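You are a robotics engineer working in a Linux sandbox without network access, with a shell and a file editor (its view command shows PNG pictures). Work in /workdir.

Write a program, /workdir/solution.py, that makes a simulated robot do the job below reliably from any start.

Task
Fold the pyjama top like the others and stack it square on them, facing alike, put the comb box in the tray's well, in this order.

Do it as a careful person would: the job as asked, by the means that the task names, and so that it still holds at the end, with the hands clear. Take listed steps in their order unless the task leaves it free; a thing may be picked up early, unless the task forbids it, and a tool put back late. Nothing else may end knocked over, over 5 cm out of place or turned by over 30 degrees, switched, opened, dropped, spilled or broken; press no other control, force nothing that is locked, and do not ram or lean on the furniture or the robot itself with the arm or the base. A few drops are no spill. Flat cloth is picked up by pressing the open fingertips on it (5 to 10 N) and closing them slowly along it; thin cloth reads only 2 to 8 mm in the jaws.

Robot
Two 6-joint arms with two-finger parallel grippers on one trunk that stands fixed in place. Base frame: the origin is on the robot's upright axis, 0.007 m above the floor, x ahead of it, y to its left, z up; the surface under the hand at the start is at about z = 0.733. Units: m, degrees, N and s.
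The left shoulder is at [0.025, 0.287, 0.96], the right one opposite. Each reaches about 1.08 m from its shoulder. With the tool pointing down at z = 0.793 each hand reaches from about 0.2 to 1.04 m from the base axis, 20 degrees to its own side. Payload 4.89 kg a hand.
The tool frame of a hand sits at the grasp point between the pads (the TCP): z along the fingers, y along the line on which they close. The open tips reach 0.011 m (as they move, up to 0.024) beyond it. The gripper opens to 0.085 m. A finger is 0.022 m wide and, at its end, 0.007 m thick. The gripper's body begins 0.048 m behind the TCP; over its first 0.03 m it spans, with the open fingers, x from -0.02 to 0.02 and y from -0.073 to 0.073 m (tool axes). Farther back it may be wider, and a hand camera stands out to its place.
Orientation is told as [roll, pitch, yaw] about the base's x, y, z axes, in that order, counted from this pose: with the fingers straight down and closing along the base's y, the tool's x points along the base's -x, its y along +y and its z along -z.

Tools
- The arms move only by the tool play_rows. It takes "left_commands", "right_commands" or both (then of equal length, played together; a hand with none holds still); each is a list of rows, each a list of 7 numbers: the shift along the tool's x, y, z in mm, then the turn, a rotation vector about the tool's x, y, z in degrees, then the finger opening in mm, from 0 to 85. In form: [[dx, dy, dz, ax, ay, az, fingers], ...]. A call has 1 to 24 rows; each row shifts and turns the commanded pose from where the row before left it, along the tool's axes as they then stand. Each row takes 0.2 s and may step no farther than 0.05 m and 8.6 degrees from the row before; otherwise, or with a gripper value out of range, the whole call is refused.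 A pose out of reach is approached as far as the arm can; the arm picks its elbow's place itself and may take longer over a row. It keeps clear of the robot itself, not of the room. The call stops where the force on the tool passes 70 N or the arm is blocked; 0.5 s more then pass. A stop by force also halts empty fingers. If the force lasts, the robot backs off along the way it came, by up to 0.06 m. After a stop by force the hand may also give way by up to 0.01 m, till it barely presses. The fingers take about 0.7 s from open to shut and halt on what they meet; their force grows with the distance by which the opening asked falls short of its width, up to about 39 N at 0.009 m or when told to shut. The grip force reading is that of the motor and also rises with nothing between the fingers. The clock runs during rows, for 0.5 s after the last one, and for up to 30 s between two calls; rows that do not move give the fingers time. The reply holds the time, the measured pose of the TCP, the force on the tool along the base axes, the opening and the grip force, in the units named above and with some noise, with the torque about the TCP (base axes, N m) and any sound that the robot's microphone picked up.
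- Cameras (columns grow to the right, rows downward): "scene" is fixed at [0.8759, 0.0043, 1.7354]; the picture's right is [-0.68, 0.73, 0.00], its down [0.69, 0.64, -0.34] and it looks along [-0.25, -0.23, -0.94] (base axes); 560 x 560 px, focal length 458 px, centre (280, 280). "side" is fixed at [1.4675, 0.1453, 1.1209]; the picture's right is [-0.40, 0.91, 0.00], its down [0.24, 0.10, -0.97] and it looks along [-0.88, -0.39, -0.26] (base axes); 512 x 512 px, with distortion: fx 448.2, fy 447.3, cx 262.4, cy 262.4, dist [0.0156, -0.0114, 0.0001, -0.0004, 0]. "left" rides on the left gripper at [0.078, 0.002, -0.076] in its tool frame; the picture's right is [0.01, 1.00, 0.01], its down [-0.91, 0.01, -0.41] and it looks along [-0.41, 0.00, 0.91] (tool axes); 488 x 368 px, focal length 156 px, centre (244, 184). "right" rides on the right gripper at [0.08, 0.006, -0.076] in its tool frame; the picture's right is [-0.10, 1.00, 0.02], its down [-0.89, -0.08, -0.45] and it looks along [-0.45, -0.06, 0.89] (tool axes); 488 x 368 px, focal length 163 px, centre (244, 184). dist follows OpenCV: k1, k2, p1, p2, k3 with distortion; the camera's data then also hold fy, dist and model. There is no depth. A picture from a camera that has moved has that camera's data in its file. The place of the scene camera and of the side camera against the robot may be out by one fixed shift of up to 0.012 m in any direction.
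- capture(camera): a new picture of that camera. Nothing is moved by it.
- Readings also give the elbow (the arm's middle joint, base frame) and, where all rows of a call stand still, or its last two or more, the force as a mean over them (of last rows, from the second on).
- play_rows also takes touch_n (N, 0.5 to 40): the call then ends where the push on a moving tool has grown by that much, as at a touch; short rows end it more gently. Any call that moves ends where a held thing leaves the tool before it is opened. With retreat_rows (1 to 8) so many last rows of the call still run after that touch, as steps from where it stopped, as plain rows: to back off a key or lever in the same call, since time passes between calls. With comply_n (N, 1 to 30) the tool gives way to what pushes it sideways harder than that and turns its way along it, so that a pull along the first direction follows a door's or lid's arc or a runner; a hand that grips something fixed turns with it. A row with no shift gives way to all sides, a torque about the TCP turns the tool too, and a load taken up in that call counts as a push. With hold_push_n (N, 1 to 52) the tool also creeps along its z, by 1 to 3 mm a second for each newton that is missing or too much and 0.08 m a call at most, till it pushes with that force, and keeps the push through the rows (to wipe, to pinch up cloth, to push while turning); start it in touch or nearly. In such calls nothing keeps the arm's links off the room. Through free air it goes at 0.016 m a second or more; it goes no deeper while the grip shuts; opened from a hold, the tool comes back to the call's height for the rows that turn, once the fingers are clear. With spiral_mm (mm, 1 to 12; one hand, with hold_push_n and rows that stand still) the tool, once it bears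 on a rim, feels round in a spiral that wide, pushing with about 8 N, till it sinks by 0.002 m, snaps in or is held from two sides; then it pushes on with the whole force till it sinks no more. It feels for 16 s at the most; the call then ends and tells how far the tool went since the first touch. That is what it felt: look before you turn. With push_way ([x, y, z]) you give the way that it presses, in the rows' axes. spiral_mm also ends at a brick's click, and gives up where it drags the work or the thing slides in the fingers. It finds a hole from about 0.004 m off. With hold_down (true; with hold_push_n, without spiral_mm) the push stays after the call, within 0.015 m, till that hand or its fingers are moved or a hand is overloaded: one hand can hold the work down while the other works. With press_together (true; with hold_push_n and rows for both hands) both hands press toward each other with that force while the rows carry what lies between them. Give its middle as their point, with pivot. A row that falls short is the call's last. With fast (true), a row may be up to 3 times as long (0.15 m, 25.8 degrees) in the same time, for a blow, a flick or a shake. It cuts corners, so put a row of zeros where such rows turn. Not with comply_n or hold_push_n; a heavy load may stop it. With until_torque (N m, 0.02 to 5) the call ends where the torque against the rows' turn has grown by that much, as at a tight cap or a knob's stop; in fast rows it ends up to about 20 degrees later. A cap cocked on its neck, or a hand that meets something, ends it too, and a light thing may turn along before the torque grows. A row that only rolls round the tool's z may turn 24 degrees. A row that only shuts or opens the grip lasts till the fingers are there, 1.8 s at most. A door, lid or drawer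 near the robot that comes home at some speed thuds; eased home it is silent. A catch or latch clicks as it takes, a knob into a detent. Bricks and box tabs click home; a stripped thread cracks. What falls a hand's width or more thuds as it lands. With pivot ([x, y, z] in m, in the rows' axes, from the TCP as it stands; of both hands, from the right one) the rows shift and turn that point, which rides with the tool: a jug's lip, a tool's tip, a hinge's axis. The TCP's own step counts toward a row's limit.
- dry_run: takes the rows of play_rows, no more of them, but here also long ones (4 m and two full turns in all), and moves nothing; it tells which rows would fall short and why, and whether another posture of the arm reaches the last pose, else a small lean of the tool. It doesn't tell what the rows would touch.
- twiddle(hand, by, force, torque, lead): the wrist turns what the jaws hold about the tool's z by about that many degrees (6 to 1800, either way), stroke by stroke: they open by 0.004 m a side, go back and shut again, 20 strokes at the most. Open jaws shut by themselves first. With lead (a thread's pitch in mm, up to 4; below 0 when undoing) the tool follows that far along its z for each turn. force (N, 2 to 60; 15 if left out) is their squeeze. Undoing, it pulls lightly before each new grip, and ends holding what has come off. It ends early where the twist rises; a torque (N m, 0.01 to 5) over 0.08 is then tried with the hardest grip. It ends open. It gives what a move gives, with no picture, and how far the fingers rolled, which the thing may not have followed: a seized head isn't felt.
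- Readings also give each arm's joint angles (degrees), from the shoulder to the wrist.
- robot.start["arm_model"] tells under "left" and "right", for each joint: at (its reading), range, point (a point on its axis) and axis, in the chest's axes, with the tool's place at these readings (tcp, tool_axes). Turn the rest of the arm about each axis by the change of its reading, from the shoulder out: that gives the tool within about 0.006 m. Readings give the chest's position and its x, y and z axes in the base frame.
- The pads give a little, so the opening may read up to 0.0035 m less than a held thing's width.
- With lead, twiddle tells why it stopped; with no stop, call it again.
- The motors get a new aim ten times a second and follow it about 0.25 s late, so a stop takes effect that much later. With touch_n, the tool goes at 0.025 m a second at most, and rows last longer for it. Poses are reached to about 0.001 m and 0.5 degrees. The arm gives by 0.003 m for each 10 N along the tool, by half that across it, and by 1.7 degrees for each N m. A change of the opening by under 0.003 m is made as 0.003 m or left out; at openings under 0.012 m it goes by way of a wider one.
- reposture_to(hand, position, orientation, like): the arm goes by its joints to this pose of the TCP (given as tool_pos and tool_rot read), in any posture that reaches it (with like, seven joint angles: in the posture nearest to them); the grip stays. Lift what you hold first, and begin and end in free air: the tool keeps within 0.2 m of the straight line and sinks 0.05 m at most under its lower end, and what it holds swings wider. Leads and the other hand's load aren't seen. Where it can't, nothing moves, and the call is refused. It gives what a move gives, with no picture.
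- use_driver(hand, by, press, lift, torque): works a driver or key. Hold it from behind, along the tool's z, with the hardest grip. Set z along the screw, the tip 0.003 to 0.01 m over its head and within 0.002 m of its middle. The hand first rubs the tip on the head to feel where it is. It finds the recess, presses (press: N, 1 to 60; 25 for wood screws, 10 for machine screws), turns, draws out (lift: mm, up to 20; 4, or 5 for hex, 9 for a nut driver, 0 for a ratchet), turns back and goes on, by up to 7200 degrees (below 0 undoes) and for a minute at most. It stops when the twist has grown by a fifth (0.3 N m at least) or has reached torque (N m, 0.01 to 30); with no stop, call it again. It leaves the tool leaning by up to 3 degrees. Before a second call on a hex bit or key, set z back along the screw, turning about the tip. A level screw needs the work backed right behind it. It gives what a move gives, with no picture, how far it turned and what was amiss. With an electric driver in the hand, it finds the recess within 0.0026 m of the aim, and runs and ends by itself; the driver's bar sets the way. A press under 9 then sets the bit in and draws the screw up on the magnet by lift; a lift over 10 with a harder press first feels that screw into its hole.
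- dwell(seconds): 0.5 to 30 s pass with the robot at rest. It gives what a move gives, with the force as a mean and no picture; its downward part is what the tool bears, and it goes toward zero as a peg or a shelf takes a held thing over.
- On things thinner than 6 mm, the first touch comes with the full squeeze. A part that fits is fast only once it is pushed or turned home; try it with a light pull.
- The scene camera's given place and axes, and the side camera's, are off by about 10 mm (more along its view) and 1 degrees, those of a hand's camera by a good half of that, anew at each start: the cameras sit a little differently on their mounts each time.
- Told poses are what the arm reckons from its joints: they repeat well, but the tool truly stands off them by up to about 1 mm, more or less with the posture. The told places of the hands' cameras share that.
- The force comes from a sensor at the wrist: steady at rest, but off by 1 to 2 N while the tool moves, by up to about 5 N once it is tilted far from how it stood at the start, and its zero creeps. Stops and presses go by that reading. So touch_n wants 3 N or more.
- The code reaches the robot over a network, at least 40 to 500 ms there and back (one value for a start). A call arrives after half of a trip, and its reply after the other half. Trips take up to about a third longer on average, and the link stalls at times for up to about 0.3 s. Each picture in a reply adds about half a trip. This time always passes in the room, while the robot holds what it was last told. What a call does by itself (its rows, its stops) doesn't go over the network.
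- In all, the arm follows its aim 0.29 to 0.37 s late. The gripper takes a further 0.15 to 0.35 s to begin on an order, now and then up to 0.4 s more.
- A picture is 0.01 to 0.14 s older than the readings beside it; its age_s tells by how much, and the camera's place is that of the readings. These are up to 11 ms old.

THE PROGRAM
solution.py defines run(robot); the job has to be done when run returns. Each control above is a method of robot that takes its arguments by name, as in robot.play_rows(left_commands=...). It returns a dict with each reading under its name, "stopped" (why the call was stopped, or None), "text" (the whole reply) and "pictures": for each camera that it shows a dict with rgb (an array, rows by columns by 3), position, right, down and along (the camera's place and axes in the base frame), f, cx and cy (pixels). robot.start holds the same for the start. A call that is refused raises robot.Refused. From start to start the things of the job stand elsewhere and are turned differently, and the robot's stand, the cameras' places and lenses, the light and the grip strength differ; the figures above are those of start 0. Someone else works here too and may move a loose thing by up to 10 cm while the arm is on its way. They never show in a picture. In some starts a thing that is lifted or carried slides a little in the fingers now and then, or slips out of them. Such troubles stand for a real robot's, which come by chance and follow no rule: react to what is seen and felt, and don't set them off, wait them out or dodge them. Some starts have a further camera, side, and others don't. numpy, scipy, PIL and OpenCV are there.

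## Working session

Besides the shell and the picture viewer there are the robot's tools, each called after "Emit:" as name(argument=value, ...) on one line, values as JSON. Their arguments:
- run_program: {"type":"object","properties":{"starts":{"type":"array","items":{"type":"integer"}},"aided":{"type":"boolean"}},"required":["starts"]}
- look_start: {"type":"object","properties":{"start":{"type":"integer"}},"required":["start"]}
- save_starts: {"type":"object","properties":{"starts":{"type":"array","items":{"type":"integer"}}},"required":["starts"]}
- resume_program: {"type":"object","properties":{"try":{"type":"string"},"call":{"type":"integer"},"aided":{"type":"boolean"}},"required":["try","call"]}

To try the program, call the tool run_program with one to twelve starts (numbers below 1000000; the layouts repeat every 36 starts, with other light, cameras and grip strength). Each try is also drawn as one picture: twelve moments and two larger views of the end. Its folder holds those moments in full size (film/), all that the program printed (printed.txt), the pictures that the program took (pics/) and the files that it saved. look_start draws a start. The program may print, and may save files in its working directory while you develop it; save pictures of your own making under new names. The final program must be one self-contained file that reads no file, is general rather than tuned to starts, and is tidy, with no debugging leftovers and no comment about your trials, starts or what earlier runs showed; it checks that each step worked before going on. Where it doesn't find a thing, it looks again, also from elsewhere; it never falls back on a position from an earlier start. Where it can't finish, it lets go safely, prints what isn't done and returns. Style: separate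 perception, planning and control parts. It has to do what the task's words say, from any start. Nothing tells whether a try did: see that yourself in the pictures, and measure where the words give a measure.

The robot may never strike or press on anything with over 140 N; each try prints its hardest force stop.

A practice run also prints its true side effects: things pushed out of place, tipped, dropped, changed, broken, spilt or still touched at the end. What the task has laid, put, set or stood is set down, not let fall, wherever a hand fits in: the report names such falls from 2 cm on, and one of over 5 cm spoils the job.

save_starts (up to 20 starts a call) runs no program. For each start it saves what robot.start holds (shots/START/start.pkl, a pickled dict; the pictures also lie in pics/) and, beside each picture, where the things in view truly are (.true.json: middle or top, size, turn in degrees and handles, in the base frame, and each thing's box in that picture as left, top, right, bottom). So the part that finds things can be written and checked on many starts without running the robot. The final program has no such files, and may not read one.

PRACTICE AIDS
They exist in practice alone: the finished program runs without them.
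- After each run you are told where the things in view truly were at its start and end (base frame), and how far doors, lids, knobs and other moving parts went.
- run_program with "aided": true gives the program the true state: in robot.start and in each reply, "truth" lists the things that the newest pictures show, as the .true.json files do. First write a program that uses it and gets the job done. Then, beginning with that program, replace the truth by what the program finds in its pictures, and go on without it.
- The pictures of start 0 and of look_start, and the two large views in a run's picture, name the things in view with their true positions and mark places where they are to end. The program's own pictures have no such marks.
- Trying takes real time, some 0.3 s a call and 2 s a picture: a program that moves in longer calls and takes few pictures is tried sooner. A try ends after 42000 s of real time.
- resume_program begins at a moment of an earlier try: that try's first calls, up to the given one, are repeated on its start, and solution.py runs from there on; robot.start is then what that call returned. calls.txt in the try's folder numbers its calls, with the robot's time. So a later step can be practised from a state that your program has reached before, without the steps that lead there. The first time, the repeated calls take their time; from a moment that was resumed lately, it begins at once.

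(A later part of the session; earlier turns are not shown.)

```bash
cd /workdir && cat src/00_head.py src/10_view.py src/12_calib.py
```

```text
"""Fold the pyjama top, stack it on the pile in the tray, and put the comb box in the tray's well."""
from dataclasses import dataclass, replace
from itertools import combinations, product

import cv2
import numpy as np
from scipy import ndimage, optimize
from scipy.spatial import cKDTree
from scipy.spatial.transform import Rotation

HANDS = ("left", "right")
UP = np.array([0.0, 0.0, 1.0])
FINGERTIP = 0.024  # how far the shut fingers reach beyond the TCP

# Rough sizes of the things, in metres; each is measured anew.
TABLE_SIZE, TABLE_HEIGHT = (0.8, 1.2), 0.74
FLOOR_HEIGHT, RIM_HEIGHT, PILE_HEIGHT = 0.005, 0.0195, 0.04
BOX_SIZE, BOX_HEIGHT = (0.11, 0.033), 0.018


# =====================================================================================
# Geometry
# =====================================================================================

def unit(v):
    v = np.asarray(v, float)
    return v / np.maximum(np.linalg.norm(v, axis=-1, keepdims=True), 1e-12)


def length(v):
    return np.linalg.norm(v, axis=-1)


def across(v):
    """A flat vector turned a quarter turn to the left."""
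    v = np.asarray(v, float)
    return np.stack([-v[..., 1], v[..., 0]], -1)


def heading(degrees):
    return np.stack([np.cos(np.radians(degrees)), np.sin(np.radians(degrees))], -1)


def bearing(v):
    return np.degrees(np.arctan2(v[..., 1], v[..., 0]))


def wrap(degrees):
    return (degrees + 180.0) % 360.0 - 180.0


def at(xy, z=0.0):
    """Flat points or vectors, given a height."""
    xy = np.asarray(xy, float)[..., :2]
    return np.concatenate([xy, np.broadcast_to(np.asarray(z, float)[..., None], xy.shape[:-1] + (1,))], -1)


def dotted(polygon, spacing):
    """Points along a closed polygon, no farther apart than this."""
    polygon = np.asarray(polygon, float)
    return np.vstack([np.linspace(a, b, int(np.ceil(length(b - a) / spacing)), endpoint=False)
                      for a, b in zip(polygon, np.roll(polygon, -1, axis=0))])


def turn_about(axis, degrees):
    return Rotation.from_rotvec(unit(axis) * np.radians(degrees)).as_matrix()


def tool_axes(pointing, closing):
    """The tool's axes, as columns, for fingers that point and close along these directions."""
    z = unit(pointing)
    y = unit(closing - z * (closing @ z))
    return np.column_stack([np.cross(y, z), y, z])


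@dataclass
class Frame:
    """Level axes: the first runs along the bearing, the second to the left of it."""
    origin: np.ndarray
    angle: float

    def place(self, local):
        return self.origin + np.asarray(local, float) @ heading(np.array([self.angle, self.angle + 90]))

    def local(self, places):
        return (np.asarray(places)[..., :2] - self.origin) @ heading(np.array([self.angle, self.angle + 90])).T


@dataclass
class Oblong:
    """A level rectangle: its middle, the bearing of its first side, its two sides, and its height."""
    centre: np.ndarray
    angle: float
    size: np.ndarray
    z: float = 0.0

    @classmethod
    def around(cls, places, z=0.0):
        """The smallest one round these places, its longer side first."""
        centre, size, angle = cv2.minAreaRect(1000 * np.asarray(places, np.float32))
        return cls(np.array(centre) / 1000, angle + 90 * (size[1] > size[0]), np.sort(size)[::-1] / 1000, z)

    @property
    def axes(self):
        return np.array([heading(self.angle), heading(self.angle + 90)])

    def local(self, places):
        return (np.asarray(places)[..., :2] - self.centre) @ self.axes.T

    def place(self, local):
        return self.centre + np.asarray(local, float) @ self.axes

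    def corners(self, margin=0.0):
        return self.place(np.array([(1, 1), (-1, 1), (-1, -1), (1, -1)]) * (self.size / 2 + margin))

    def outside(self, places):
        """The distance from the outline: negative inside it."""
        beyond = np.abs(self.local(places)) - self.size / 2
        return length(np.maximum(beyond, 0)) + np.minimum(beyond.max(-1), 0)


# =====================================================================================
# Perception: pictures and maps
# =====================================================================================

class Grid:
    """A map seen from above. Its columns run along the given bearing."""

    def __init__(self, centre, size, step, angle=0.0):
        self.step = step
        self.axes = np.array([heading(angle), heading(angle + 90)])
        self.columns, self.rows = (np.broadcast_to(size, 2) / step).astype(int)
        self.origin = np.asarray(centre, float)[:2] - step * (np.array([self.columns, self.rows]) - 1) / 2 @ self.axes

    def place(self, cells):
        return self.origin + self.step * np.asarray(cells, float) @ self.axes

    def cell(self, places):
        return (np.asarray(places, float)[..., :2] - self.origin) @ self.axes.T / self.step

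    def places(self):
        return self.place(np.stack(np.meshgrid(np.arange(self.columns), np.arange(self.rows)), -1))

    def sample(self, image, places):
        cells = self.cell(places)
        return ndimage.map_coordinates(image, [cells[..., 1], cells[..., 0]], order=1, mode="nearest", output=float)

    def redraw(self, image, other):
        """An image of this map, as the other map would show it."""
        matrix = np.column_stack([self.axes @ other.axes.T * other.step / self.step, self.cell(other.origin)])
        return cv2.warpAffine(image.astype(np.float32, copy=False), matrix, (other.columns, other.rows),
                              flags=cv2.INTER_LINEAR | cv2.WARP_INVERSE_MAP)

    def paint(self, polygon):
        mask = np.zeros((self.rows, self.columns), np.uint8)
        return cv2.fillPoly(mask, [np.round(16 * self.cell(polygon)).astype(np.int32)], 1, shift=4) > 0


class View:
    """A picture, the place of the camera that took it, and the part of it that the gripper leaves free."""

    def __init__(self, picture):
        self.rgb = np.asarray(picture["rgb"], np.float32)
        self.focal, self.middle = picture["f"], np.array([picture["cx"], picture["cy"]]) - 0.5
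        axes = np.column_stack([picture[key] for key in ("right", "down", "along")])
        self.told = np.array(picture["position"], float), Rotation.from_matrix(axes).as_matrix()
        self.pos, self.axes = self.told
        self.free = np.ones(self.rgb.shape[:2], np.uint8)
        self.wood, self.contrast = None, None

    def correct(self, error):
        """Allow for the camera's error on its mount: a shift and a rotation vector, in its own axes."""
        pos, axes = self.told
        self.pos, self.axes = pos + axes @ error[:3], axes @ Rotation.from_rotvec(error[3:]).as_matrix()
        return self

    def hide(self, points):
        hull = cv2.convexHull(np.clip(self.project(points), -3000, 3000).astype(np.int32))
        cv2.fillConvexPoly(self.free, hull, 0)

    def hide_fingers(self, pos, axes, width):
        inner, tip = width / 2 - 0.003, 0.028 - width / 7
        finger = [(0.014, inner + y, z) for y in (0, 0.014) for z in (tip, tip - 0.045)]
        links = [(0.02, inner + 0.003, tip - 0.04), (0.02, inner + 0.033, tip - 0.04), (0.024, 0.082, -0.055),
                 (0.024, 0.082, -0.07), (0.024, 0.01, -0.07)]
        for part, side in product((finger, links), (1, -1)):
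            self.hide(pos + np.array([(s * x, side * y, z) for x, y, z in part for s in (1, -1)]) @ axes.T)
        self.hide(pos + np.array(list(product((-0.035, 0.035), (-0.045, 0.045), (-0.05, -0.07)))) @ axes.T)

    def project(self, points):
        local = (points - self.pos) @ self.axes
        return self.middle + self.focal * local[..., :2] / np.maximum(local[..., 2:], 1e-3)

    def rays(self, pixels):
        return at((pixels - self.middle) / self.focal, 1.0) @ self.axes.T

    def cast(self, pixels, z):
        """Where these pixels lie on a level plane."""
        rays = self.rays(pixels)
        return self.pos[:2] + rays[..., :2] * ((z - self.pos[2]) / np.minimum(rays[..., 2], -1e-3))[..., None]

    def plan(self, grid, z):
        """The picture as a map of a level plane, and the mask of what it shows of that plane."""
        pixels = np.clip(self.project(at(grid.places(), z)), -9, 9999).astype(np.float32)
        return (cv2.remap(self.rgb, pixels, None, cv2.INTER_CUBIC, borderMode=cv2.BORDER_REPLICATE).clip(1, 255),
                cv2.remap(self.free, pixels, None, cv2.INTER_NEAREST) > 0)

    def learn_colours(self, table):
        """Note the table's colour in this picture, and how much bluer the cloth is."""
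        rgb, seen = self.plan(Grid(table.centre, table.size - 0.03, 0.006, table.angle), table.z)
        self.wood = wood(rgb, seen)
        bluer = blueness(rgb) - blueness(self.wood)
        cloth = seen & (bluer > 0.17) & (rgb[..., 0] < 0.65 * self.wood[0]) & (rgb[..., 1] > 0.35 * self.wood[1])
        self.contrast = np.median(bluer[cloth]) if cloth.sum() > 60 else 0.4
        return self

    def clothness(self, rgb):
        """About 0 for wood and 1 for cloth."""
        return (blueness(rgb) - blueness(self.wood)) / self.contrast * (rgb[..., 0] < 0.9 * self.wood[0])


def blur(image, sigma):
    return cv2.GaussianBlur(image.astype(np.float32), (0, 0), sigma)


def grow(mask, cells):
    """A mask widened by so many cells, or narrowed if that is negative."""
    size = 2 * int(round(abs(cells))) + 1
    disc = cv2.getStructuringElement(cv2.MORPH_ELLIPSE, (size, size))
    return (cv2.dilate if cells > 0 else cv2.erode)(mask.astype(np.uint8), disc) > 0


def pieces(mask):
    """The connected parts of a mask, the largest first."""
    count, labels, stats, _ = cv2.connectedComponentsWithStats(mask.astype(np.uint8), connectivity=4)
    return [labels == 1 + i for i in np.argsort(-stats[1:, cv2.CC_STAT_AREA])[:8]]


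def blueness(rgb):
    return (rgb[..., 2] - rgb[..., 0]) / (rgb[..., 2] + rgb[..., 0] + 20.0)


def wood(rgb, seen):
    """The table's colour in a map: the bright, warm colour that fills much of it."""
    warm = rgb[seen & (blueness(rgb) < -0.03)]
    if len(warm) < 100:
        return np.full(3, 255.0)
    return np.median(warm[warm.sum(-1) >= 0.75 * np.percentile(warm.sum(-1), 85)], axis=0)


def blend(views, grid, z, measure):
    """The mean of a measure of the views' maps, in which near views count most, and the mask of what any shows."""
    total, weight = 0.0, 1e-9
    for view in views:
        value, seen = measure(view, *view.plan(grid, z))
        trust = seen * ((view.pos[2] - z) / length(at(grid.places(), z) - view.pos) ** 3) ** 2
        total, weight = total + trust * value, weight + trust
    return total / weight, weight > 1e-8


# =====================================================================================
# Perception: the table, and the hand cameras' errors from its grain
# =====================================================================================

def find_table(views, z):
    """The table's top: the oblong whose edges, brighter inside, fall on the same lines in all views."""
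    grid = Grid((1.0, 0.0), (1.5, 2.2), 0.005)
    places = grid.places()
    slope, weight = np.zeros(places.shape), np.full(places.shape[:2], 0.1)
    for view in views:
        rgb, seen = view.plan(grid, z)
        trust = grow(seen, -2) / (1 + (length(places - view.pos[:2]) / (view.pos[2] - z)) ** 2)
        slope += trust[..., None] * np.stack(np.gradient(blur(np.log(rgb.sum(-1)), 0.7))[::-1], -1).clip(-0.15, 0.15)
        weight += trust
    slope /= weight[..., None]
    places, slope = places[length(slope) > 0.03], slope[length(slope) > 0.03]

    def sides(way, usual):
        profile = np.bincount(np.round(places @ way / grid.step).astype(int) + 500, slope @ way, 1000)
        return max((np.max(score := profile[:-n] - profile[n:]), (np.argmax(score) - 500 + n / 2) * grid.step,
                    n * grid.step) for n in range(int(0.92 * usual / grid.step), int(1.08 * usual / grid.step)))

    fits = {angle: np.array([sides(heading(angle), TABLE_SIZE[0]), sides(heading(angle + 90), TABLE_SIZE[1])])
            for angle in np.arange(-30, 30, 0.4)}
    angle = max(fits, key=lambda angle: fits[angle][:, 0].sum())
    return Oblong(fits[angle][:, 1] @ heading(np.array([angle, angle + 90])), angle, fits[angle][:, 2], z)


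def _grain(view, grid, z):
    """A map of the bare table's grain, and where it is sharp enough to be matched."""
    rgb, seen = view.plan(grid, z)
    seen &= length(grid.places() - view.pos[:2]) < 1.4 * (view.pos[2] - z)
    share = blur(rgb / wood(rgb, seen), 1.5)
    bare = grow(seen & (share.mean(-1) > 0.7) & (np.ptp(share, axis=-1) < 0.13), -5)
    light = np.log(rgb.sum(-1))
    return blur(light, 0.8) - blur(light, 4.0), bare


def _match_patch(one, other, cell, half, search):
    """Where a patch of one map lies in the other, and a matrix that weighs how sure that is in each direction."""
    cut = lambda image, r: image[cell[1] - r:cell[1] + r + 1, cell[0] - r:cell[0] + r + 1]
    fit = cv2.matchTemplate(cut(other, half + search), cut(one, half), cv2.TM_CCOEFF_NORMED)
    _, best, _, (u, v) = cv2.minMaxLoc(fit)
    if best < 0.65 or not (0 < u < 2 * search and 0 < v < 2 * search):
        return None
    peak = fit[v - 1:v + 2, u - 1:u + 2].astype(float)
    slope = np.array([peak[1, 2] - peak[1, 0], peak[2, 1] - peak[0, 1]]) / 2
    twist = (peak[0, 2] + peak[2, 0] - peak[0, 0] - peak[2, 2]) / 4
    bend = np.array([[2 * best - peak[1, 0] - peak[1, 2], twist], [twist, 2 * best - peak[0, 1] - peak[2, 1]]])
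    if np.linalg.eigvalsh(bend)[0] < 0.004:
        return None
    return cell + np.array([u, v]) - search + np.linalg.solve(bend, slope), np.linalg.cholesky(bend / (1.02 - best)).T


def match_grain(views, z):
    """For each pair of views: the pixels in both that show the same spots of the table, and their weights."""
    grid, half, search = Grid((0.85, 0.0), (1.0, 1.6), 0.002), 16, 16
    maps = [_grain(view, grid, z) for view in views]
    rim = half + search
    cells = np.mgrid[rim:grid.columns - rim:24, rim:grid.rows - rim:24].reshape(2, -1).T
    usable = [ndimage.minimum_filter(bare, 2 * half + 1)[cells[:, 1], cells[:, 0]] for _, bare in maps]
    pairs = []
    for i, j in combinations(range(len(views)), 2):
        found = [(cell, *match) for cell in cells[usable[i] & usable[j]]
                 if (match := _match_patch(maps[i][0], maps[j][0], cell, half, search))]
        if len(found) >= 4:
            here, there, weights = map(np.array, zip(*found))
            pairs.append((i, j, views[i].project(at(grid.place(here), z)),
                          views[j].project(at(grid.place(there), z)), weights))
    return pairs


def calibrate(views, hands, z, doubt):
    """Each hand camera's error and the table's height (known to within doubt) that make the views agree."""
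    pairs = match_grain(views, z)
    usual = np.array([0.006] * 3 + [0.01] * 3)
    unpack = lambda x: (dict(zip(HANDS, x[:12].reshape(2, 6) * usual)), z + x[12] * doubt)

    def misses(x):
        errors, height = unpack(x)
        for view, hand in zip(views, hands):
            view.correct(errors[hand])
        return np.concatenate([np.zeros((0, 2))] + [
            np.einsum("nij,nj->ni", weights, views[i].cast(here, height) - views[j].cast(there, height))
            for i, j, here, there, weights in pairs]) / 0.001

    x = np.zeros(13)
    for tolerance in (20.0, 6.0, 2.0, 1.0, 0.6):
        trust = 1 / (1 + (length(misses(x))[:, None] / tolerance) ** 2)
        x = optimize.least_squares(lambda x: np.r_[(misses(x) * trust).ravel(), x], x, max_nfev=4).x
    DBG(n=len(trust), good=int((length(misses(x)) < 0.8).sum()), med=np.median(length(misses(x))))
    return unpack(x)
```

```bash
cd /workdir && cat src/14_things.py src/20_cloth.py
```

```text
# =====================================================================================
# Perception: tray, pile and comb box
# =====================================================================================

@dataclass
class Tray:
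    """The rim's bearing points away from the well, and the pile's toward its collar."""
    rim: Oblong
    well: Oblong
    pile: Oblong = None
    clarity: float = 0.0


def _ridges(view, rgb, seen):
    light = np.log(rgb.sum(-1))
    return (blur(light, 1.2) - blur(light, 3.0)).clip(-0.06, 0.06), grow(seen & (view.clothness(rgb) < 0.6), -5)


def fit_tray(views, middle, z):
    """The tray round a pile: the tops of its rim and of its divider are five thin, bright lines."""
    grid = Grid(middle, 0.58, 0.001)
    ridges = blend(views, grid, z + RIM_HEIGHT, _ridges)[0].astype(np.float32)

    def line_pair(profile, low, high, gaps):
        return max((np.max(score := profile[low:high] + profile[low + gap:high + gap]), low + np.argmax(score), gap)
                   for gap in gaps)

    def fit(angle):
        turned = Grid(middle, (0.52, 0.38), 0.001, angle)
        image = grid.redraw(ridges, turned)
        lengthwise, crosswise = image[95:285].mean(0), image[:, 70:380].mean(1)
        ends, near, depth = line_pair(lengthwise, 20, 100, range(62, 80))
        sides, right, width = line_pair(crosswise, 40, 115, range(200, 256))
        far = near + 315 + np.argmax(lengthwise[near + 315:near + 372])
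        oblong = lambda span, wall: Oblong(turned.place([near + span / 2, right + width / 2]), angle,
                                           np.array([span, width]) / 1000 + wall, z + RIM_HEIGHT)
        return Tray(oblong(far - near, 0.005), oblong(depth, -0.005), clarity=(ends + sides + lengthwise[far]) / 5)

    best = lambda angles: max(map(fit, angles), key=lambda tray: tray.clarity)
    return best(best(np.arange(-180, 180, 1.5)).rim.angle + np.arange(-1.5, 1.6, 0.25))


def follow_tray(views, tray):
    """Where a known tray now stands, with its pile; None if its five lines do not show near where it was."""
    rim = tray.rim
    grid, stencil = Grid(rim.centre, 0.75, 0.001), Grid(rim.centre, rim.size + 0.01, 0.001, rim.angle)
    ridges = blend(views, grid, rim.z, _ridges)[0].astype(np.float32)
    places = stencil.places()
    lines = (1 - np.minimum(abs(rim.outside(places) + 0.0025), abs(tray.well.outside(places) - 0.0025)) / 0.0012).clip(0)

    def fit(angle):
        turned = Grid(rim.centre, rim.size + 0.25, 0.001, angle)
        scores = cv2.matchTemplate(grid.redraw(ridges, turned), (lines / lines.sum()).astype(np.float32), cv2.TM_CCORR)
        _, clarity, _, corner = cv2.minMaxLoc(scores)
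        return clarity, angle, turned.place(corner + stencil.cell(rim.centre))

    best = lambda angles: max(map(fit, angles), key=lambda found: found[0])
    clarity, angle, centre = best(best(rim.angle + np.arange(-45, 46, 1.5))[1] + np.arange(-1, 1.1, 0.25))
    DBG(follow=clarity, shift=centre - rim.centre, turn=angle - rim.angle)
    moved = lambda part: replace(part, centre=Frame(centre, angle).place(rim.local(part.centre)), angle=part.angle + angle - rim.angle)
    return Tray(moved(rim), moved(tray.well), moved(tray.pile), clarity) if clarity > 0.008 else None


def cloth_map(views, grid, z):
    """Where the views show cloth on a level plane, and what they show of that plane at all."""
    share, seen = blend(views, grid, z, lambda view, rgb, seen: (view.clothness(rgb).clip(-0.1, 1.0), seen))
    return blur(share, 0.0015 / grid.step) > 0.45, seen


def _bands(view, rgb, seen):
    """How much brighter each spot of cloth is than the cloth round it."""
    cloth = grow(seen & (view.clothness(rgb) > 0.6), -2)
    mean = lambda sigma: blur(np.log(rgb.sum(-1)) * cloth, sigma) / (blur(cloth, sigma) + 1e-6)
    return mean(3) - mean(9), cloth


def measure_pile(views, tray, z):
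    """The pile's outline, with its bearing toward the edge that has the collar's dark band in its middle."""
    grid = Grid(tray.rim.centre, tray.rim.size + 0.02, 0.001, tray.rim.angle)
    blobs = pieces(grow(grow(cloth_map(views, grid, z)[0], -8), 8))
    if not blobs:
        return None
    local = tray.rim.local(grid.places()[blobs[0]])
    low, high = np.percentile(local, [0.2, 99.8], axis=0)
    pile = Oblong(tray.rim.place((low + high) / 2), tray.rim.angle, high - low, z)
    shade = blend(views, grid, z, _bands)[0]
    arc = heading(np.linspace(110, 250, 25))

    def collar(end):
        return max(-grid.sample(shade, pile.place(end * (arc * (depth, 0.05) + (pile.size[0] / 2, 0)))).mean()
                   for depth in np.arange(0.035, 0.07, 0.003))

    DBG(collar=np.round([collar(1), collar(-1)], 3))
    return pile if collar(1) >= collar(-1) else replace(pile, angle=pile.angle + 180)


def find_tray(views, table):
    """The tray, as what lies round one of the patches of cloth."""
    grid = Grid(table.centre, table.size, 0.004, table.angle)
    blobs = pieces(grow(cloth_map(views, grid, table.z + PILE_HEIGHT)[0], -12))
    trays = [fit_tray(views, grid.places()[blob].mean(0), table.z) for blob in blobs[:3]]
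    DBG(clarity=[round(float(t.clarity), 4) for t in trays])
    tray = max(trays, key=lambda tray: tray.clarity, default=None)
    if tray is None or tray.clarity < 0.008:
        return None
    tray.pile = measure_pile(views, tray, table.z + PILE_HEIGHT)
    return tray if tray.pile else None


def _pallor(view, rgb, seen):
    """How much more blue light a spot has than the wood, unless it is blue cloth."""
    return np.where(rgb[..., 0] > 0.85 * view.wood[0], (rgb[..., 2] - view.wood[2]) / view.wood.mean(), 0.0), seen


def find_box(views, grid, z, allowed):
    """The comb box's top: a pale oblong of about its size, in the allowed part of the map."""
    pallor, seen = blend(views, grid, z + BOX_HEIGHT, _pallor)
    pallor = blur(pallor * (seen & allowed), 0.001 / grid.step)
    broad = blur(pallor, 0.008 / grid.step)
    for _ in range(4):
        peak = np.unravel_index(np.argmax(broad), broad.shape)
        if broad[peak] < 0.1:
            break
        labels = ndimage.label(grow(grow(pallor > 0.55 * broad[peak], 0.003 / grid.step), -0.003 / grid.step))[0]
        blob = ndimage.binary_fill_holes(labels == max(labels[peak], 1))
        places = grid.places()[blob]
        spread, axes = np.linalg.eigh(np.cov(places.T))
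        box = Oblong(places.mean(0), bearing(axes[:, 1]), np.sqrt(12 * spread[::-1]), z + BOX_HEIGHT)
        if np.all(np.abs(box.size - BOX_SIZE) < (0.022, 0.012)):
            return box
        broad[grow(blob, 0.02 / grid.step)] = 0
    return None


# =====================================================================================
# Perception: the pyjama top
# =====================================================================================

@dataclass
class Grip:
    """A spot on the cloth's outline, and the direction in which it points away from the cloth."""
    place: np.ndarray
    outward: np.ndarray
    sharpness: float = 0.0


class Shape:
    """The outline of the top as it lies."""

    def __init__(self, grid, mask):
        self.grid, mask = grid, np.pad(mask[1:-1, 1:-1], 1)
        self.places = grid.places()[mask]
        self.centre, self.area = self.places.mean(0), mask.sum() * grid.step ** 2
        self.depth = grid.step * (ndimage.distance_transform_edt(mask) - ndimage.distance_transform_edt(~mask)
                                  - mask + 0.5)
        contour = max(cv2.findContours(mask.astype(np.uint8), cv2.RETR_EXTERNAL, cv2.CHAIN_APPROX_NONE)[0], key=len)
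        self.outline = grid.place(ndimage.gaussian_filter1d(contour[:, 0].astype(float), 1.0, axis=0, mode="wrap"))
        self.slope = -unit(np.stack(np.gradient(blur(self.depth, 3))[::-1], -1)) @ grid.axes
        self.normals = self.slope[contour[:, 0, 1], contour[:, 0, 0]]

    def grip(self, place, sharpness=0.0):
        return Grip(place, unit(place - self.places[length(self.places - place) < 0.035].mean(0)), sharpness)

    def extreme(self, way, near=None, within=0.04):
        """The spot that lies farthest in a direction, perhaps only of those near a place."""
        outline = self.outline
        if near is not None:
            outline = outline[length(outline - near) < within + length(outline - near).min()]
        return self.grip(outline[np.argmax(outline @ way)])

    def oblong(self, angle, z=0.0):
        """The oblong, of about this bearing, whose sides run along the outline."""
        for _ in range(2):
            local = Frame(self.centre, angle).local(self.outline)
            sides = [local[(self.normals @ heading(angle + 90 * i) > 0.6) & (np.abs(local[:, 1 - i % 2]) < 0.06)] for i in range(4)]
            if min(map(len, sides)) < 10:
                return None
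            angle += np.degrees(np.mean([np.polyfit(*side.T, 1)[0] for side in sides[1::2]]))
        high, low = np.reshape([np.median(side[:, i % 2]) for i, side in enumerate(sides)], (2, 2))
        return Oblong(Frame(self.centre, angle).place((high + low) / 2), angle, high - low, z)

    def tips(self):
        """The spots that stick out, the sharpest first: sharp is what leads in a wide range of directions."""
        leaders = self.outline[np.argmax(self.outline @ heading(np.arange(0, 360, 2)).T, axis=0)]
        tips = []
        while len(leaders):
            close = length(leaders[:, None] - leaders) < 0.014
            group = close[np.argmax(close.sum(1))]
            tips.append(self.grip(np.median(leaders[group], axis=0), 2.0 * group.sum()))
            leaders = leaders[~group]
        return [tip for tip in tips if tip.sharpness >= 16]


def find_top(views, table, tray, height=0.003):
    """The largest patch of cloth that is not the pile, and whether the views show all of it."""
    grid = Grid(table.centre, table.size - 0.008, 0.002, table.angle)
    cloth, seen = cloth_map(views, grid, table.z + height)
    for view in views:
        shadow = view.cast(view.project(at(tray.rim.corners(-0.012), table.z + 0.035)), table.z)
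        outline = cv2.convexHull(np.vstack([shadow, tray.rim.corners()]).astype(np.float32))[:, 0]
        cloth &= ~grid.paint(outline)
    blobs = pieces(grow(grow(cloth, -2), 2))
    if not blobs or blobs[0].sum() * grid.step ** 2 < 0.008:
        return None, False
    mask = ndimage.binary_fill_holes(pieces(cloth & grow(blobs[0], 3))[0])
    return Shape(grid, mask), not (grow(mask, 3) & ~seen).any()


class Pattern:
    """The cut of a flat top: x runs from the middle of the hem to the collar, y to the left."""

    HEM, ARMPIT, CUFF, SLEEVE, SHOULDER, NECK = HALF = np.array(
        [(0.0, 0.140), (0.225, 0.144), (0.215, 0.183), (0.290, 0.213), (0.338, 0.122), (0.382, 0.048)])
    OUTLINE = np.vstack([HALF, [(0.375, 0.0)], HALF[::-1] * (1, -1)])
    MIDDLE, WAIST = np.array([(0.19, 0.0), (0.075, 0.141)])

    def __init__(self):
        self.grid = Grid(self.MIDDLE, 1.0, 0.002)
        self.shape = Shape(self.grid, self.grid.paint(self.OUTLINE))

    def scores(self, shape, poses, tolerance):
        """For poses (x, y, bearing): the length of outline that the shape shares with the pattern, less what spills."""
        places, normals = shape.outline[::4], shape.normals[::4]
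        axes = heading(poses[:, 2:] + (0, 90))
        local = np.einsum("pnj,pij->pni", places - poses[:, None, :2], axes)
        columns, rows = np.moveaxis(np.round(self.grid.cell(local)).astype(int).clip(0, self.grid.rows - 1), -1, 0)
        depth = self.shape.depth[rows, columns]
        alike = np.einsum("pni,pij,nj->pn", self.shape.slope[rows, columns], axes, normals).clip(0) ** 8
        return 0.009 * (alike / (1 + (depth / tolerance) ** 2) - 0.6 * (-depth / 0.04 - 0.3).clip(0, 1)).sum(1)

    def fits(self, shape):
        """The ways in which the pattern can lie on the shape, the best first."""
        poses = np.array([(*(tip.place - Frame(0, angle).place(corner * (1, side))), angle)
                          for tip, side in product(shape.tips(), (1, -1))
                          for corner, points in ((self.HEM, 135), (self.SLEEVE, 75), (self.NECK, 15))
                          for angle in bearing(tip.outward) - side * points + np.arange(-48, 49, 4)])
        fits, nudges = [], np.array(list(product((0, -1, 1), repeat=3))) * (1, 1, 250)
        poses = poses[np.argsort(-self.scores(shape, poses, 0.015))]
        while len(fits) < 6 and len(poses):
            pose = poses[0]
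            for step in (0.012, 0.008, 0.008, 0.004, 0.004, 0.004, 0.002, 0.002):
                scores = self.scores(shape, pose + step * nudges, 0.01)
                pose = pose + step * nudges[np.argmax(scores)]
            fits.append(Lie(shape, Frame(pose[:2], wrap(pose[2])), scores.max()))
            poses = poses[1:][(length(poses[1:, :2] - pose[:2]) > 0.06) | (np.abs(wrap(poses[1:, 2] - pose[2])) > 22)]
        return sorted(fits, key=lambda lie: -lie.score)


@dataclass
class Lie:
    """One reading of how the top lies: the frame of its pattern, and the length of outline that agrees with it."""
    shape: Shape
    frame: Frame
    score: float

    def corner(self, spot):
        """The grip at a corner of the pattern, if one shows near where it should be."""
        place = self.frame.place(spot)
        way = unit(place - self.frame.place(Pattern.MIDDLE))
        tips = [tip for tip in self.shape.tips() if tip.sharpness > 50 and length(tip.place - place) < 0.075]
        if tips:
            return min(tips, key=lambda tip: length(tip.place - place))
        grip = self.shape.extreme(way, place, 0.03)
        return grip if length(grip.place - place) < 0.04 else None

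    def shoulder(self, spot):
        """The grip at a shoulder of the pattern, if the cloth's edge runs there."""
        edge = self.edge(spot - (0.07, 0), (1, 0))
        return Grip(self.frame.place(edge), heading(self.frame.angle + 15 * np.sign(spot[1]))) if abs(edge[0] - spot[0]) < 0.035 else None

    def cuff(self, side, part):
        """The spot on a sleeve's outline that lies this part of the way from its cuff's lower corner to the upper."""
        local = self.frame.local(self.shape.outline)
        sleeve = local[(local[:, 0] > 0.17) & (side * local[:, 1] > side * self.edge((0.16, 0.0), (0, side))[1] + 0.02)]
        if not len(sleeve):
            return None
        upper = sleeve[np.argmax(sleeve @ heading(85 * side))]
        sleeve = sleeve[length(sleeve - upper) < 0.085]
        spot = part * upper + (1 - part) * sleeve[np.argmax(sleeve @ heading(150 * side))]
        return sleeve[np.argmin(length(sleeve - spot))]

    def edge(self, start, way):
        """Where a line from a spot of the pattern, in one of its directions, leaves the cloth; in the pattern's frame."""
        line = np.asarray(start) + np.outer(np.arange(0, 0.3, 0.001), unit(way))
        return line[np.argmax(self.shape.grid.sample(self.shape.depth, self.frame.place(line)) < 0)]

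    def centred(self):
        """This lie, with its axis through the middles of the waist and the neck, and its origin on the hem."""
        horns = [self.shape.extreme(heading(self.frame.angle + 15 * side), self.frame.place(Pattern.NECK * (1, side)), 0.025)
                 for side in (1, -1)]
        waist = self.frame.place(np.mean([self.edge((x, 0.0), (0, side)) for x in (0.06, 0.1) for side in (1, -1)], axis=0))
        lie = replace(self, frame=Frame(waist, bearing((horns[0].place + horns[1].place) / 2 - waist)))
        return replace(lie, frame=Frame(lie.frame.place(lie.edge((0.0, 0.0), (-1, 0))), lie.frame.angle))

    def collar(self):
        """The middle of the collar's edge, unless that end is turned over."""
        spot = self.edge((0.25, 0.0), (1, 0))
        return spot if spot[0] > 0.34 else None


def neckline(views, lie, z):
    """How clearly the front's deep, round neckline shows below the collar's edge."""
    grid = Grid(lie.frame.place(lie.collar()), 0.26, 0.001, lie.frame.angle)
    shade = blend(views, grid, z + 0.004, _bands)[0]
    arc = heading(np.linspace(115, 245, 27))
    marks = [-grid.sample(shade, lie.frame.place(lie.collar() + arc * (depth, width) + (0, aside)))
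             for depth, width, aside in product(np.arange(0.038, 0.066, 0.003), (0.044, 0.05, 0.056), np.arange(-0.024, 0.025, 0.003))]
    return np.max(np.percentile(marks, 30, axis=1))
```

```bash
cd /workdir && cat src/40_kin.py src/42_room.py
```

```text
# =====================================================================================
# Planning: what the arms can reach
# =====================================================================================

@dataclass
class Aim:
    """Where a hand is to be; what is left out stays as it is. The opening is in mm."""
    pos: object = None
    axes: object = None
    opening: object = None

    @classmethod
    def tips_at(cls, point, axes, opening=None):
        """The aim that brings the lowest edge of the fingertips to this point."""
        return cls(np.asarray(point) - cls(np.zeros(3), axes).tips, axes, opening)

    @property
    def tips(self):
        return self.pos + FINGERTIP * self.axes[:, 2] - 0.011 * np.clip(5 * self.axes[2, 0], -1, 1) * self.axes[:, 0]

    def shifted(self, shift, opening=None):
        return Aim(self.pos + shift, self.axes, opening)
class Reach:
    """What one arm can reach: a shoulder on an upright axis, two links in a plane, and an offset wrist."""

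    ROLL_LIMIT = 168.0

    def __init__(self, model, chest):
        points, axes = np.array(model["point"]), np.array(model["axis"])
        normal = unit(axes[1])
        in_plane = lambda v: length(v - normal * (v @ normal))
        self.base = points[0] + chest
        self.upper, self.fore = in_plane(points[3] - points[1]), in_plane(points[4] - points[3])
        self.offset = (points[5] - points[0]) @ normal
        self.wrist = abs((points[6] - points[5]) @ axes[5])
        self.tool = abs((np.array(model["tcp"]) - points[5]) @ axes[6])

    def outward(self, point):
        """The flat direction in which the arm stretches when its wrist is over this point."""
        way = np.asarray(point)[..., :2] - self.base[:2]
        return heading(bearing(way) - np.degrees(np.arcsin(np.clip(self.offset / length(way), -1, 1))))

    def _wrist(self, pos, pointing):
        centre = pos - self.tool * pointing
        normal = at(across(self.outward(centre)))
        link = unit(np.cross(pointing, normal))
        return centre - self.wrist * link - self.offset * normal, link

    def slack(self, pos, pointing):
        """How much farther the arm could stretch from this pose."""
        return self.upper + self.fore - length(self._wrist(pos, pointing)[0] - self.base)

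    def roll(self, pos, axes):
        """The last joint's turn from its middle."""
        link = self._wrist(pos, axes[:, 2])[1]
        return np.degrees(np.arctan2(np.cross(link, axes[:, 0]) @ axes[:, 2], -link @ axes[:, 0]))

    def rolled(self, pos, pointing, roll):
        """The tool's axes for a pointing direction and a turn of the last joint."""
        x = turn_about(-pointing, roll) @ -self._wrist(pos, pointing)[1]
        return np.column_stack([x, np.cross(pointing, x), pointing])

    def leaning(self, pos, lean, roll=0.0):
        """The tool's axes with the fingers leaning outward from straight down."""
        pointing = at(self.outward(pos) * np.sin(np.radians(lean)), -np.cos(np.radians(lean)))
        return self.rolled(pos, pointing, roll)



    def yaw(self, aim):
        """The tool's yaw, were its outward lean taken away."""
        return self.roll(aim.pos, aim.axes) + bearing(self.outward(aim.pos))

    def holding(self, point, lean, yaw):
        """The aim that has the fingertips at this point."""
        roll = np.clip(yaw - bearing(self.outward(point)), -self.ROLL_LIMIT, self.ROLL_LIMIT)
        return Aim.tips_at(point, self.leaning(point, lean, roll))

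    def least_lean(self, point):
        """The least outward lean with which the fingertips get to this point with some stretch to spare."""
        leans = np.arange(0.0, 86.0)
        sine, cosine, tool = np.sin(np.radians(leans)), np.cos(np.radians(leans)), self.tool + FINGERTIP
        out, rise = (point[:2] - self.base[:2]) @ self.outward(point), point[2] - self.base[2]
        stretch = np.hypot(out - tool * sine - self.wrist * cosine, rise + tool * cosine - self.wrist * sine)
        return leans[np.argmax(np.minimum(self.upper + self.fore - stretch, 0.04))]

    def body(self, aim, opening=0.03):
        """The middles and radii of balls that fill the hand, its camera and the arm; the fingers come first."""
        half = opening / 2
        jaw = ((half, 0.013, 0.011), (half + 0.002, -0.008, 0.012), (half + 0.016, -0.035, 0.018), (0.046, -0.063, 0.022))
        hand = np.array([(0, side * y, z, radius) for y, z, radius in jaw for side in (1, -1)] +
                        [(0, 0, -0.075, 0.028), (0, 0, -0.115, 0.042), (0.078, 0, -0.088, 0.026), (0, 0, -0.17, 0.045),
                         (0, 0, -0.22, 0.05), (0, 0, -0.26, 0.05)])
        wrist, link = self._wrist(aim.pos, aim.axes[:, 2])
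        way, normal = unit(wrist - self.base), unit(np.cross(UP, wrist - self.base))
        far = min(length(wrist - self.base), self.upper + self.fore)
        foot = (far ** 2 + self.upper ** 2 - self.fore ** 2) / (2 * far)
        elbow = self.base + foot * way + np.sqrt(max(self.upper ** 2 - foot ** 2, 0)) * np.cross(way, normal)
        aside = self.offset * normal
        links = ((wrist + aside, wrist + aside + self.wrist * link, 0.05, 3), (wrist, wrist + aside, 0.05, 3),
                 (elbow, wrist, 0.048, 7), (elbow + 1.1 * aside, elbow, 0.065, 3), (self.base + aside, elbow + aside, 0.06, 6))
        arm = np.vstack([np.linspace([*a, radius], [*b, radius], count, endpoint=False) for a, b, radius, count in links])
        return np.vstack([aim.pos + hand[:, :3] @ aim.axes.T, arm[:, :3]]), np.r_[hand[:, 3], arm[:, 3]]


# =====================================================================================
# Planning: grips, and places to lay the cloth
# =====================================================================================

@dataclass
class Hold:
    """Where one or two hands hold the cloth: side by side on a frame's second axis, over a level at height z."""
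    frame: Frame
    width: float
    z: float
    height: float
    twists: dict

    @classmethod
    def of(cls, aims, reach, z):
        tips = np.array([aims[hand].tips for hand in HANDS if hand in aims])
        angle = wrap(bearing(tips[0] - tips[-1]) - 90) if len(tips) == 2 else 0.0
        return cls(Frame(tips.mean(0)[:2], angle), length(tips[0] - tips[-1]), z, tips.mean(0)[2] - z,
                   {hand: reach[hand].yaw(aim) - angle for hand, aim in aims.items()})

    @property
    def hands(self):
        return list(self.twists)

    def spot(self, hand):
        return np.array([0.0, self.width / 2 if hand == "left" else -self.width / 2])

    def tips(self, hand):
        return at(self.frame.place(self.spot(hand)), self.z + self.height)

    def yaw(self, hand):
        return self.twists[hand] + (self.frame.angle if self.width else 0.0)

    def toward(self, other, part):
        mix = lambda a, b: a + (b - a) * part
        return Hold(Frame(mix(self.frame.origin, other.frame.origin), mix(self.frame.angle, other.frame.angle)),
                    mix(self.width, other.width), mix(self.z, other.z), mix(self.height, other.height),
                    {hand: mix(twist, other.twists[hand]) for hand, twist in self.twists.items()})


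@dataclass
class Pinch:
    """An aim that has the open fingertips at the cloth's edge, the direction from the outer finger to the inner,
    and the hand's shift while they shut."""
    aim: Aim
    inward: np.ndarray
    shift: np.ndarray
    cost: float


@dataclass
class Drape:
    """How held cloth will lie in its hold's frame, and which spots are to be in reach then: (hand, spot, reach, weight)."""
    outline: np.ndarray
    next_grips: tuple = ()

    @property
    def depth(self):
        """How far the cloth reaches from the hands: away from the robot if positive."""
        return max(np.asarray(self.outline)[:, 0], key=abs)

    def turned_over(self):
        return Drape(np.multiply(self.outline, (-1, 1)),
                     [(hand, np.multiply(spot, (-1, 1)), *rest) for hand, spot, *rest in self.next_grips])


class Planner:
    """Chooses poses that the arms reach and that keep clear of the table, the tray and each other."""

    LOW_REACH, HIGH_REACH = 1.04, 1.068

    def __init__(self, reach, table, tray, box=None):
        self.reach, self.table, self.tray, self.box = reach, table, tray, box

    def things(self):
        return [thing for thing in (self.tray.rim, self.tray.pile, self.box) if thing]

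    def room(self, places):
        """How far these places are from the table's edges and from the things on it."""
        return np.min([-self.table.outside(places)] + [thing.outside(places) for thing in self.things()], axis=0)

    def distance(self, hand, places):
        return length(np.asarray(places)[..., :2] - self.reach[hand].base[:2])

    def clear(self, hand, aim, opening=0.03):
        """Whether the arm reaches this pose with no more than its fingertips on the table."""
        if self.reach[hand].slack(aim.pos, aim.axes[:, 2]) < 0.012:
            return False
        middles, radii = self.reach[hand].body(aim, opening)
        gaps = [np.hypot(np.maximum(thing.outside(middles), 0), np.maximum(middles[:, 2] - thing.z - 0.003, 0)) - radii
                for thing in self.things()]
        return min(np.min(gaps), np.min((middles[:, 2] - radii)[4:] - self.table.z)) > 0.003

    def gap(self, aims):
        """How much more room there is between the two arms than they need."""
        (one, r1), (other, r2) = (self.reach[hand].body(aims[hand]) for hand in HANDS)
        return np.min(length(one[:, None] - other) - r1[:, None] - r2) - 0.034

    def stances(self, hand, grip, off, lean, opening=30, slant=0):
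        """The pinches, either way round, that close so many degrees off a grip's direction.

        The hand leans along the cloth's edge, and slants toward the cloth with its outer finger on the table.
        """
        reach, closing = self.reach[hand], heading(bearing(grip.outward) + off)
        inward, half = -closing * np.cos(np.radians(off)), heading(slant) * opening / 2000
        tilt = turn_about(at(across(closing)), slant) @ turn_about(at(closing), lean)
        spot = at(grip.place + (0.005 - half[0]) * grip.outward, self.table.z + 1.25 * half[1])
        shift = at(half[0] * inward, -half[1])
        for sign in (1, -1):
            aim = Aim.tips_at(spot, tilt @ tool_axes(-UP, sign * at(closing)), opening)
            roll = abs(reach.roll(aim.pos, aim.axes))
            if roll < reach.ROLL_LIMIT and reach.slack(aim.pos + shift, aim.axes[:, 2]) > 0.005 and self.clear(hand, aim, opening / 1000):
                yield Pinch(aim, inward, shift, (abs(off) + abs(lean) + 0.1 * roll) / 100)

    def pinches(self, hand, grip, skew=90):
        """The most upright pinches at a grip that close at most skew degrees off its direction."""
        stances = sorted(product(range(-skew, skew + 1, 15), range(-45, 46, 5)), key=lambda s: abs(s[0]) + 0.8 * abs(s[1]))
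        for stance in stances if self.distance(hand, grip.place) < 1.07 else ():
            if found := sorted(self.stances(hand, grip, *stance), key=lambda pinch: pinch.cost):
                return found
        return []

    def above(self, hand, aim, height=0.09):
        """The pose from which to come down on an aim: straight over it, or as little nearer as reach needs."""
        reach = self.reach[hand]
        short = max(0.0, 0.012 - reach.slack(aim.pos + height * UP, aim.axes[:, 2]))
        return aim.shifted(at(-1.3 * short * reach.outward(aim.pos), height), aim.opening)

    def passable(self, legs):
        return (all(self.reach[hand].slack(aim.pos, aim.axes[:, 2]) > 0.005 for leg in legs for hand, aim in leg.items())
                and all(self.gap(leg) > 0 for leg in legs if len(leg) == 2))

    def route(self, holds, lean=0.0, step=0.044):
        """The legs that carry cloth through these holds. The hands lean outward by at least this, more when high."""
        dense = [holds[0]]
        for old, new in zip(holds, holds[1:]):
            far = max(length(new.tips(hand) - old.tips(hand)) for hand in old.hands)
            dense += [old.toward(new, part) for part in np.linspace(0, 1, 2 + int(far / step))[1:]]
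        legs = [{} for _ in dense]
        for hand in holds[0].hands:
            reach, steps = self.reach[hand], np.arange(len(dense))
            leans = [max(reach.least_lean(hold.tips(hand)), min(50.0, lean + 110 * hold.height)) for hold in dense]
            leans = np.max(leans - 140 * step * np.abs(steps[:, None] - steps), axis=1)
            for leg, hold, wanted in zip(legs, dense, leans):
                leg[hand] = reach.holding(hold.tips(hand), min(wanted, 40 + 300 * hold.height), hold.yaw(hand))
        return legs

    def lift(self, low, high):
        """The holds from a pinch up to where the cloth hangs clear, and the hands' lean. Up first, if the arms allow."""
        ways = [([low, replace(low.toward(high, early), height=0.2), replace(low.toward(high, late), height=0.42), high], lean)
                for (early, late), lean in product(((0, 0.4), (0.3, 0.8), (0.6, 1.0)), (0.0, 32.0))]
        return next((way for way in ways if self.passable(self.route(*way, 0.08))), ways[-1])

    def _places(self, hold, drape, angle):
        """The cheapest frames of one bearing in which to lay a drape, each with its cost and its run-up."""
        origins = Grid(self.table.centre, self.table.size, 0.012, self.table.angle).places().reshape(-1, 2)
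        frame = Frame(origins[length(origins) < 1.12][:, None], angle)
        for hand in hold.hands:
            end = frame.place([hold.spot(hand)])[:, 0]
            frame = Frame(frame.origin[(self.room(end) > 0.03) & (self.distance(hand, end) < self.LOW_REACH)], angle)
        runs = drape.depth + np.sign(drape.depth) * np.linspace(0.03, -0.12, 11)
        within = np.all([self.distance(hand, frame.place(hold.spot(hand) + np.outer(runs, (1, 0)))) < self.HIGH_REACH
                         for hand in hold.hands], axis=0)
        run = np.where(within.any(1), runs[within.argmax(1)], 0.0)
        cost = np.exp((0.012 - self.room(frame.place(dotted(drape.outline, 0.07)))).clip(None, 0.2) / 0.012).sum(1)
        cost += ((runs[0] - run) / 0.07) ** 2 + 0.3 * self.distance("left", frame.place([(drape.depth / 2, 0)]))[:, 0]
        cost += (angle / 50) ** 2 if hold.width else 0.0
        for hand, spot, reach, weight in drape.next_grips:
            cost += weight * np.logaddexp(0, (self.distance(hand, frame.place([spot]))[:, 0] - reach) / 0.03)
        return [(cost[i], Frame(frame.origin[i, 0], angle), run[i], drape.depth) for i in np.argsort(cost)[:12:5]]

    def lay(self, hold, drapes):
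        """The cost of the best place to lay hanging cloth, the holds on the way down to it, and the hands' lean."""
        angles = range(-60, 41, 5) if hold.width else range(-150, -19, 10)
        places = [place for drape, angle in product(drapes, angles) for place in self._places(hold, drape, angle)]
        for (cost, frame, run, depth), lean in product(sorted(places, key=lambda place: place[0])[:30], (0.0, 32.0)):
            path = ((abs(run), abs(depth) + 0.04), (abs(run) - 0.05, abs(depth) - 0.03), (0.13, 0.11), (0.02, 0.035), (0, 0.015))
            way = [replace(hold, frame=Frame(frame.place((np.sign(depth) * ahead, 0.0)), frame.angle), height=height)
                   for ahead, height in path]
            if self.passable(self.route(way, lean, 0.06)):
                return cost, way, lean
        return np.inf, [], 0.0

    def box_aims(self, hand, box):
        """The aims at which a hand takes the box by its long sides, and at which it then has it standing in the well."""
        reach, well, choices = self.reach[hand], self.tray.well, []
        for lean, slant, end, way in product(range(-30, 31, 10), range(-20, 21, 10), (0, 180), (-90, 90)):
            aims = []
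            for centre, angle, z, tilt in ((box.centre, box.angle + end, self.table.z, slant),
                                           (well.centre, well.angle + way, self.table.z + FLOOR_HEIGHT, 0)):
                along, closing = at(heading(np.array([angle, angle + 90])))
                axes = turn_about(along, tilt) @ turn_about(closing, lean) @ tool_axes(-UP, closing)
                aims.append(Aim.tips_at(at(centre, z + 0.003 + 0.03 * np.sin(np.radians(abs(slant)))), axes))
            rolls = [abs(reach.roll(aim.pos, aim.axes)) for aim in aims]
            if max(rolls) < reach.ROLL_LIMIT and all(reach.slack(aim.pos + 0.03 * UP, aim.axes[:, 2]) > 0.012 for aim in aims):
                choices.append((abs(lean) + 4 * abs(slant) + 0.1 * rolls[0] + 0.3 * rolls[1], aims))
        return min(choices, key=lambda choice: choice[0], default=(0, None))[1]

    def viewpoint(self, hand, place, distance, roll=0.0):
        """The aim that has a hand's camera look down on a place from this far, as steeply as reach allows."""
        reach, target = self.reach[hand], at(place, self.table.z)
        for lean in range(-10, 60, 5):
            axes = reach.leaning(target, lean, roll)
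            aim = Aim(target - axes @ (0.078 - 0.17 * distance, 0, distance - 0.076), axes, 85)
            if reach.slack(aim.pos, axes[:, 2]) > 0.02:
                break
        return aim

    def rest(self, hand):
        """A pose out of the way, on the hand's own side."""
        reach = self.reach[hand]
        point = at(reach.base[:2] + (0.52, 0.08 * np.sign(reach.base[1])), self.table.z + 0.28)
        return Aim(point, reach.leaning(point, 10))
```

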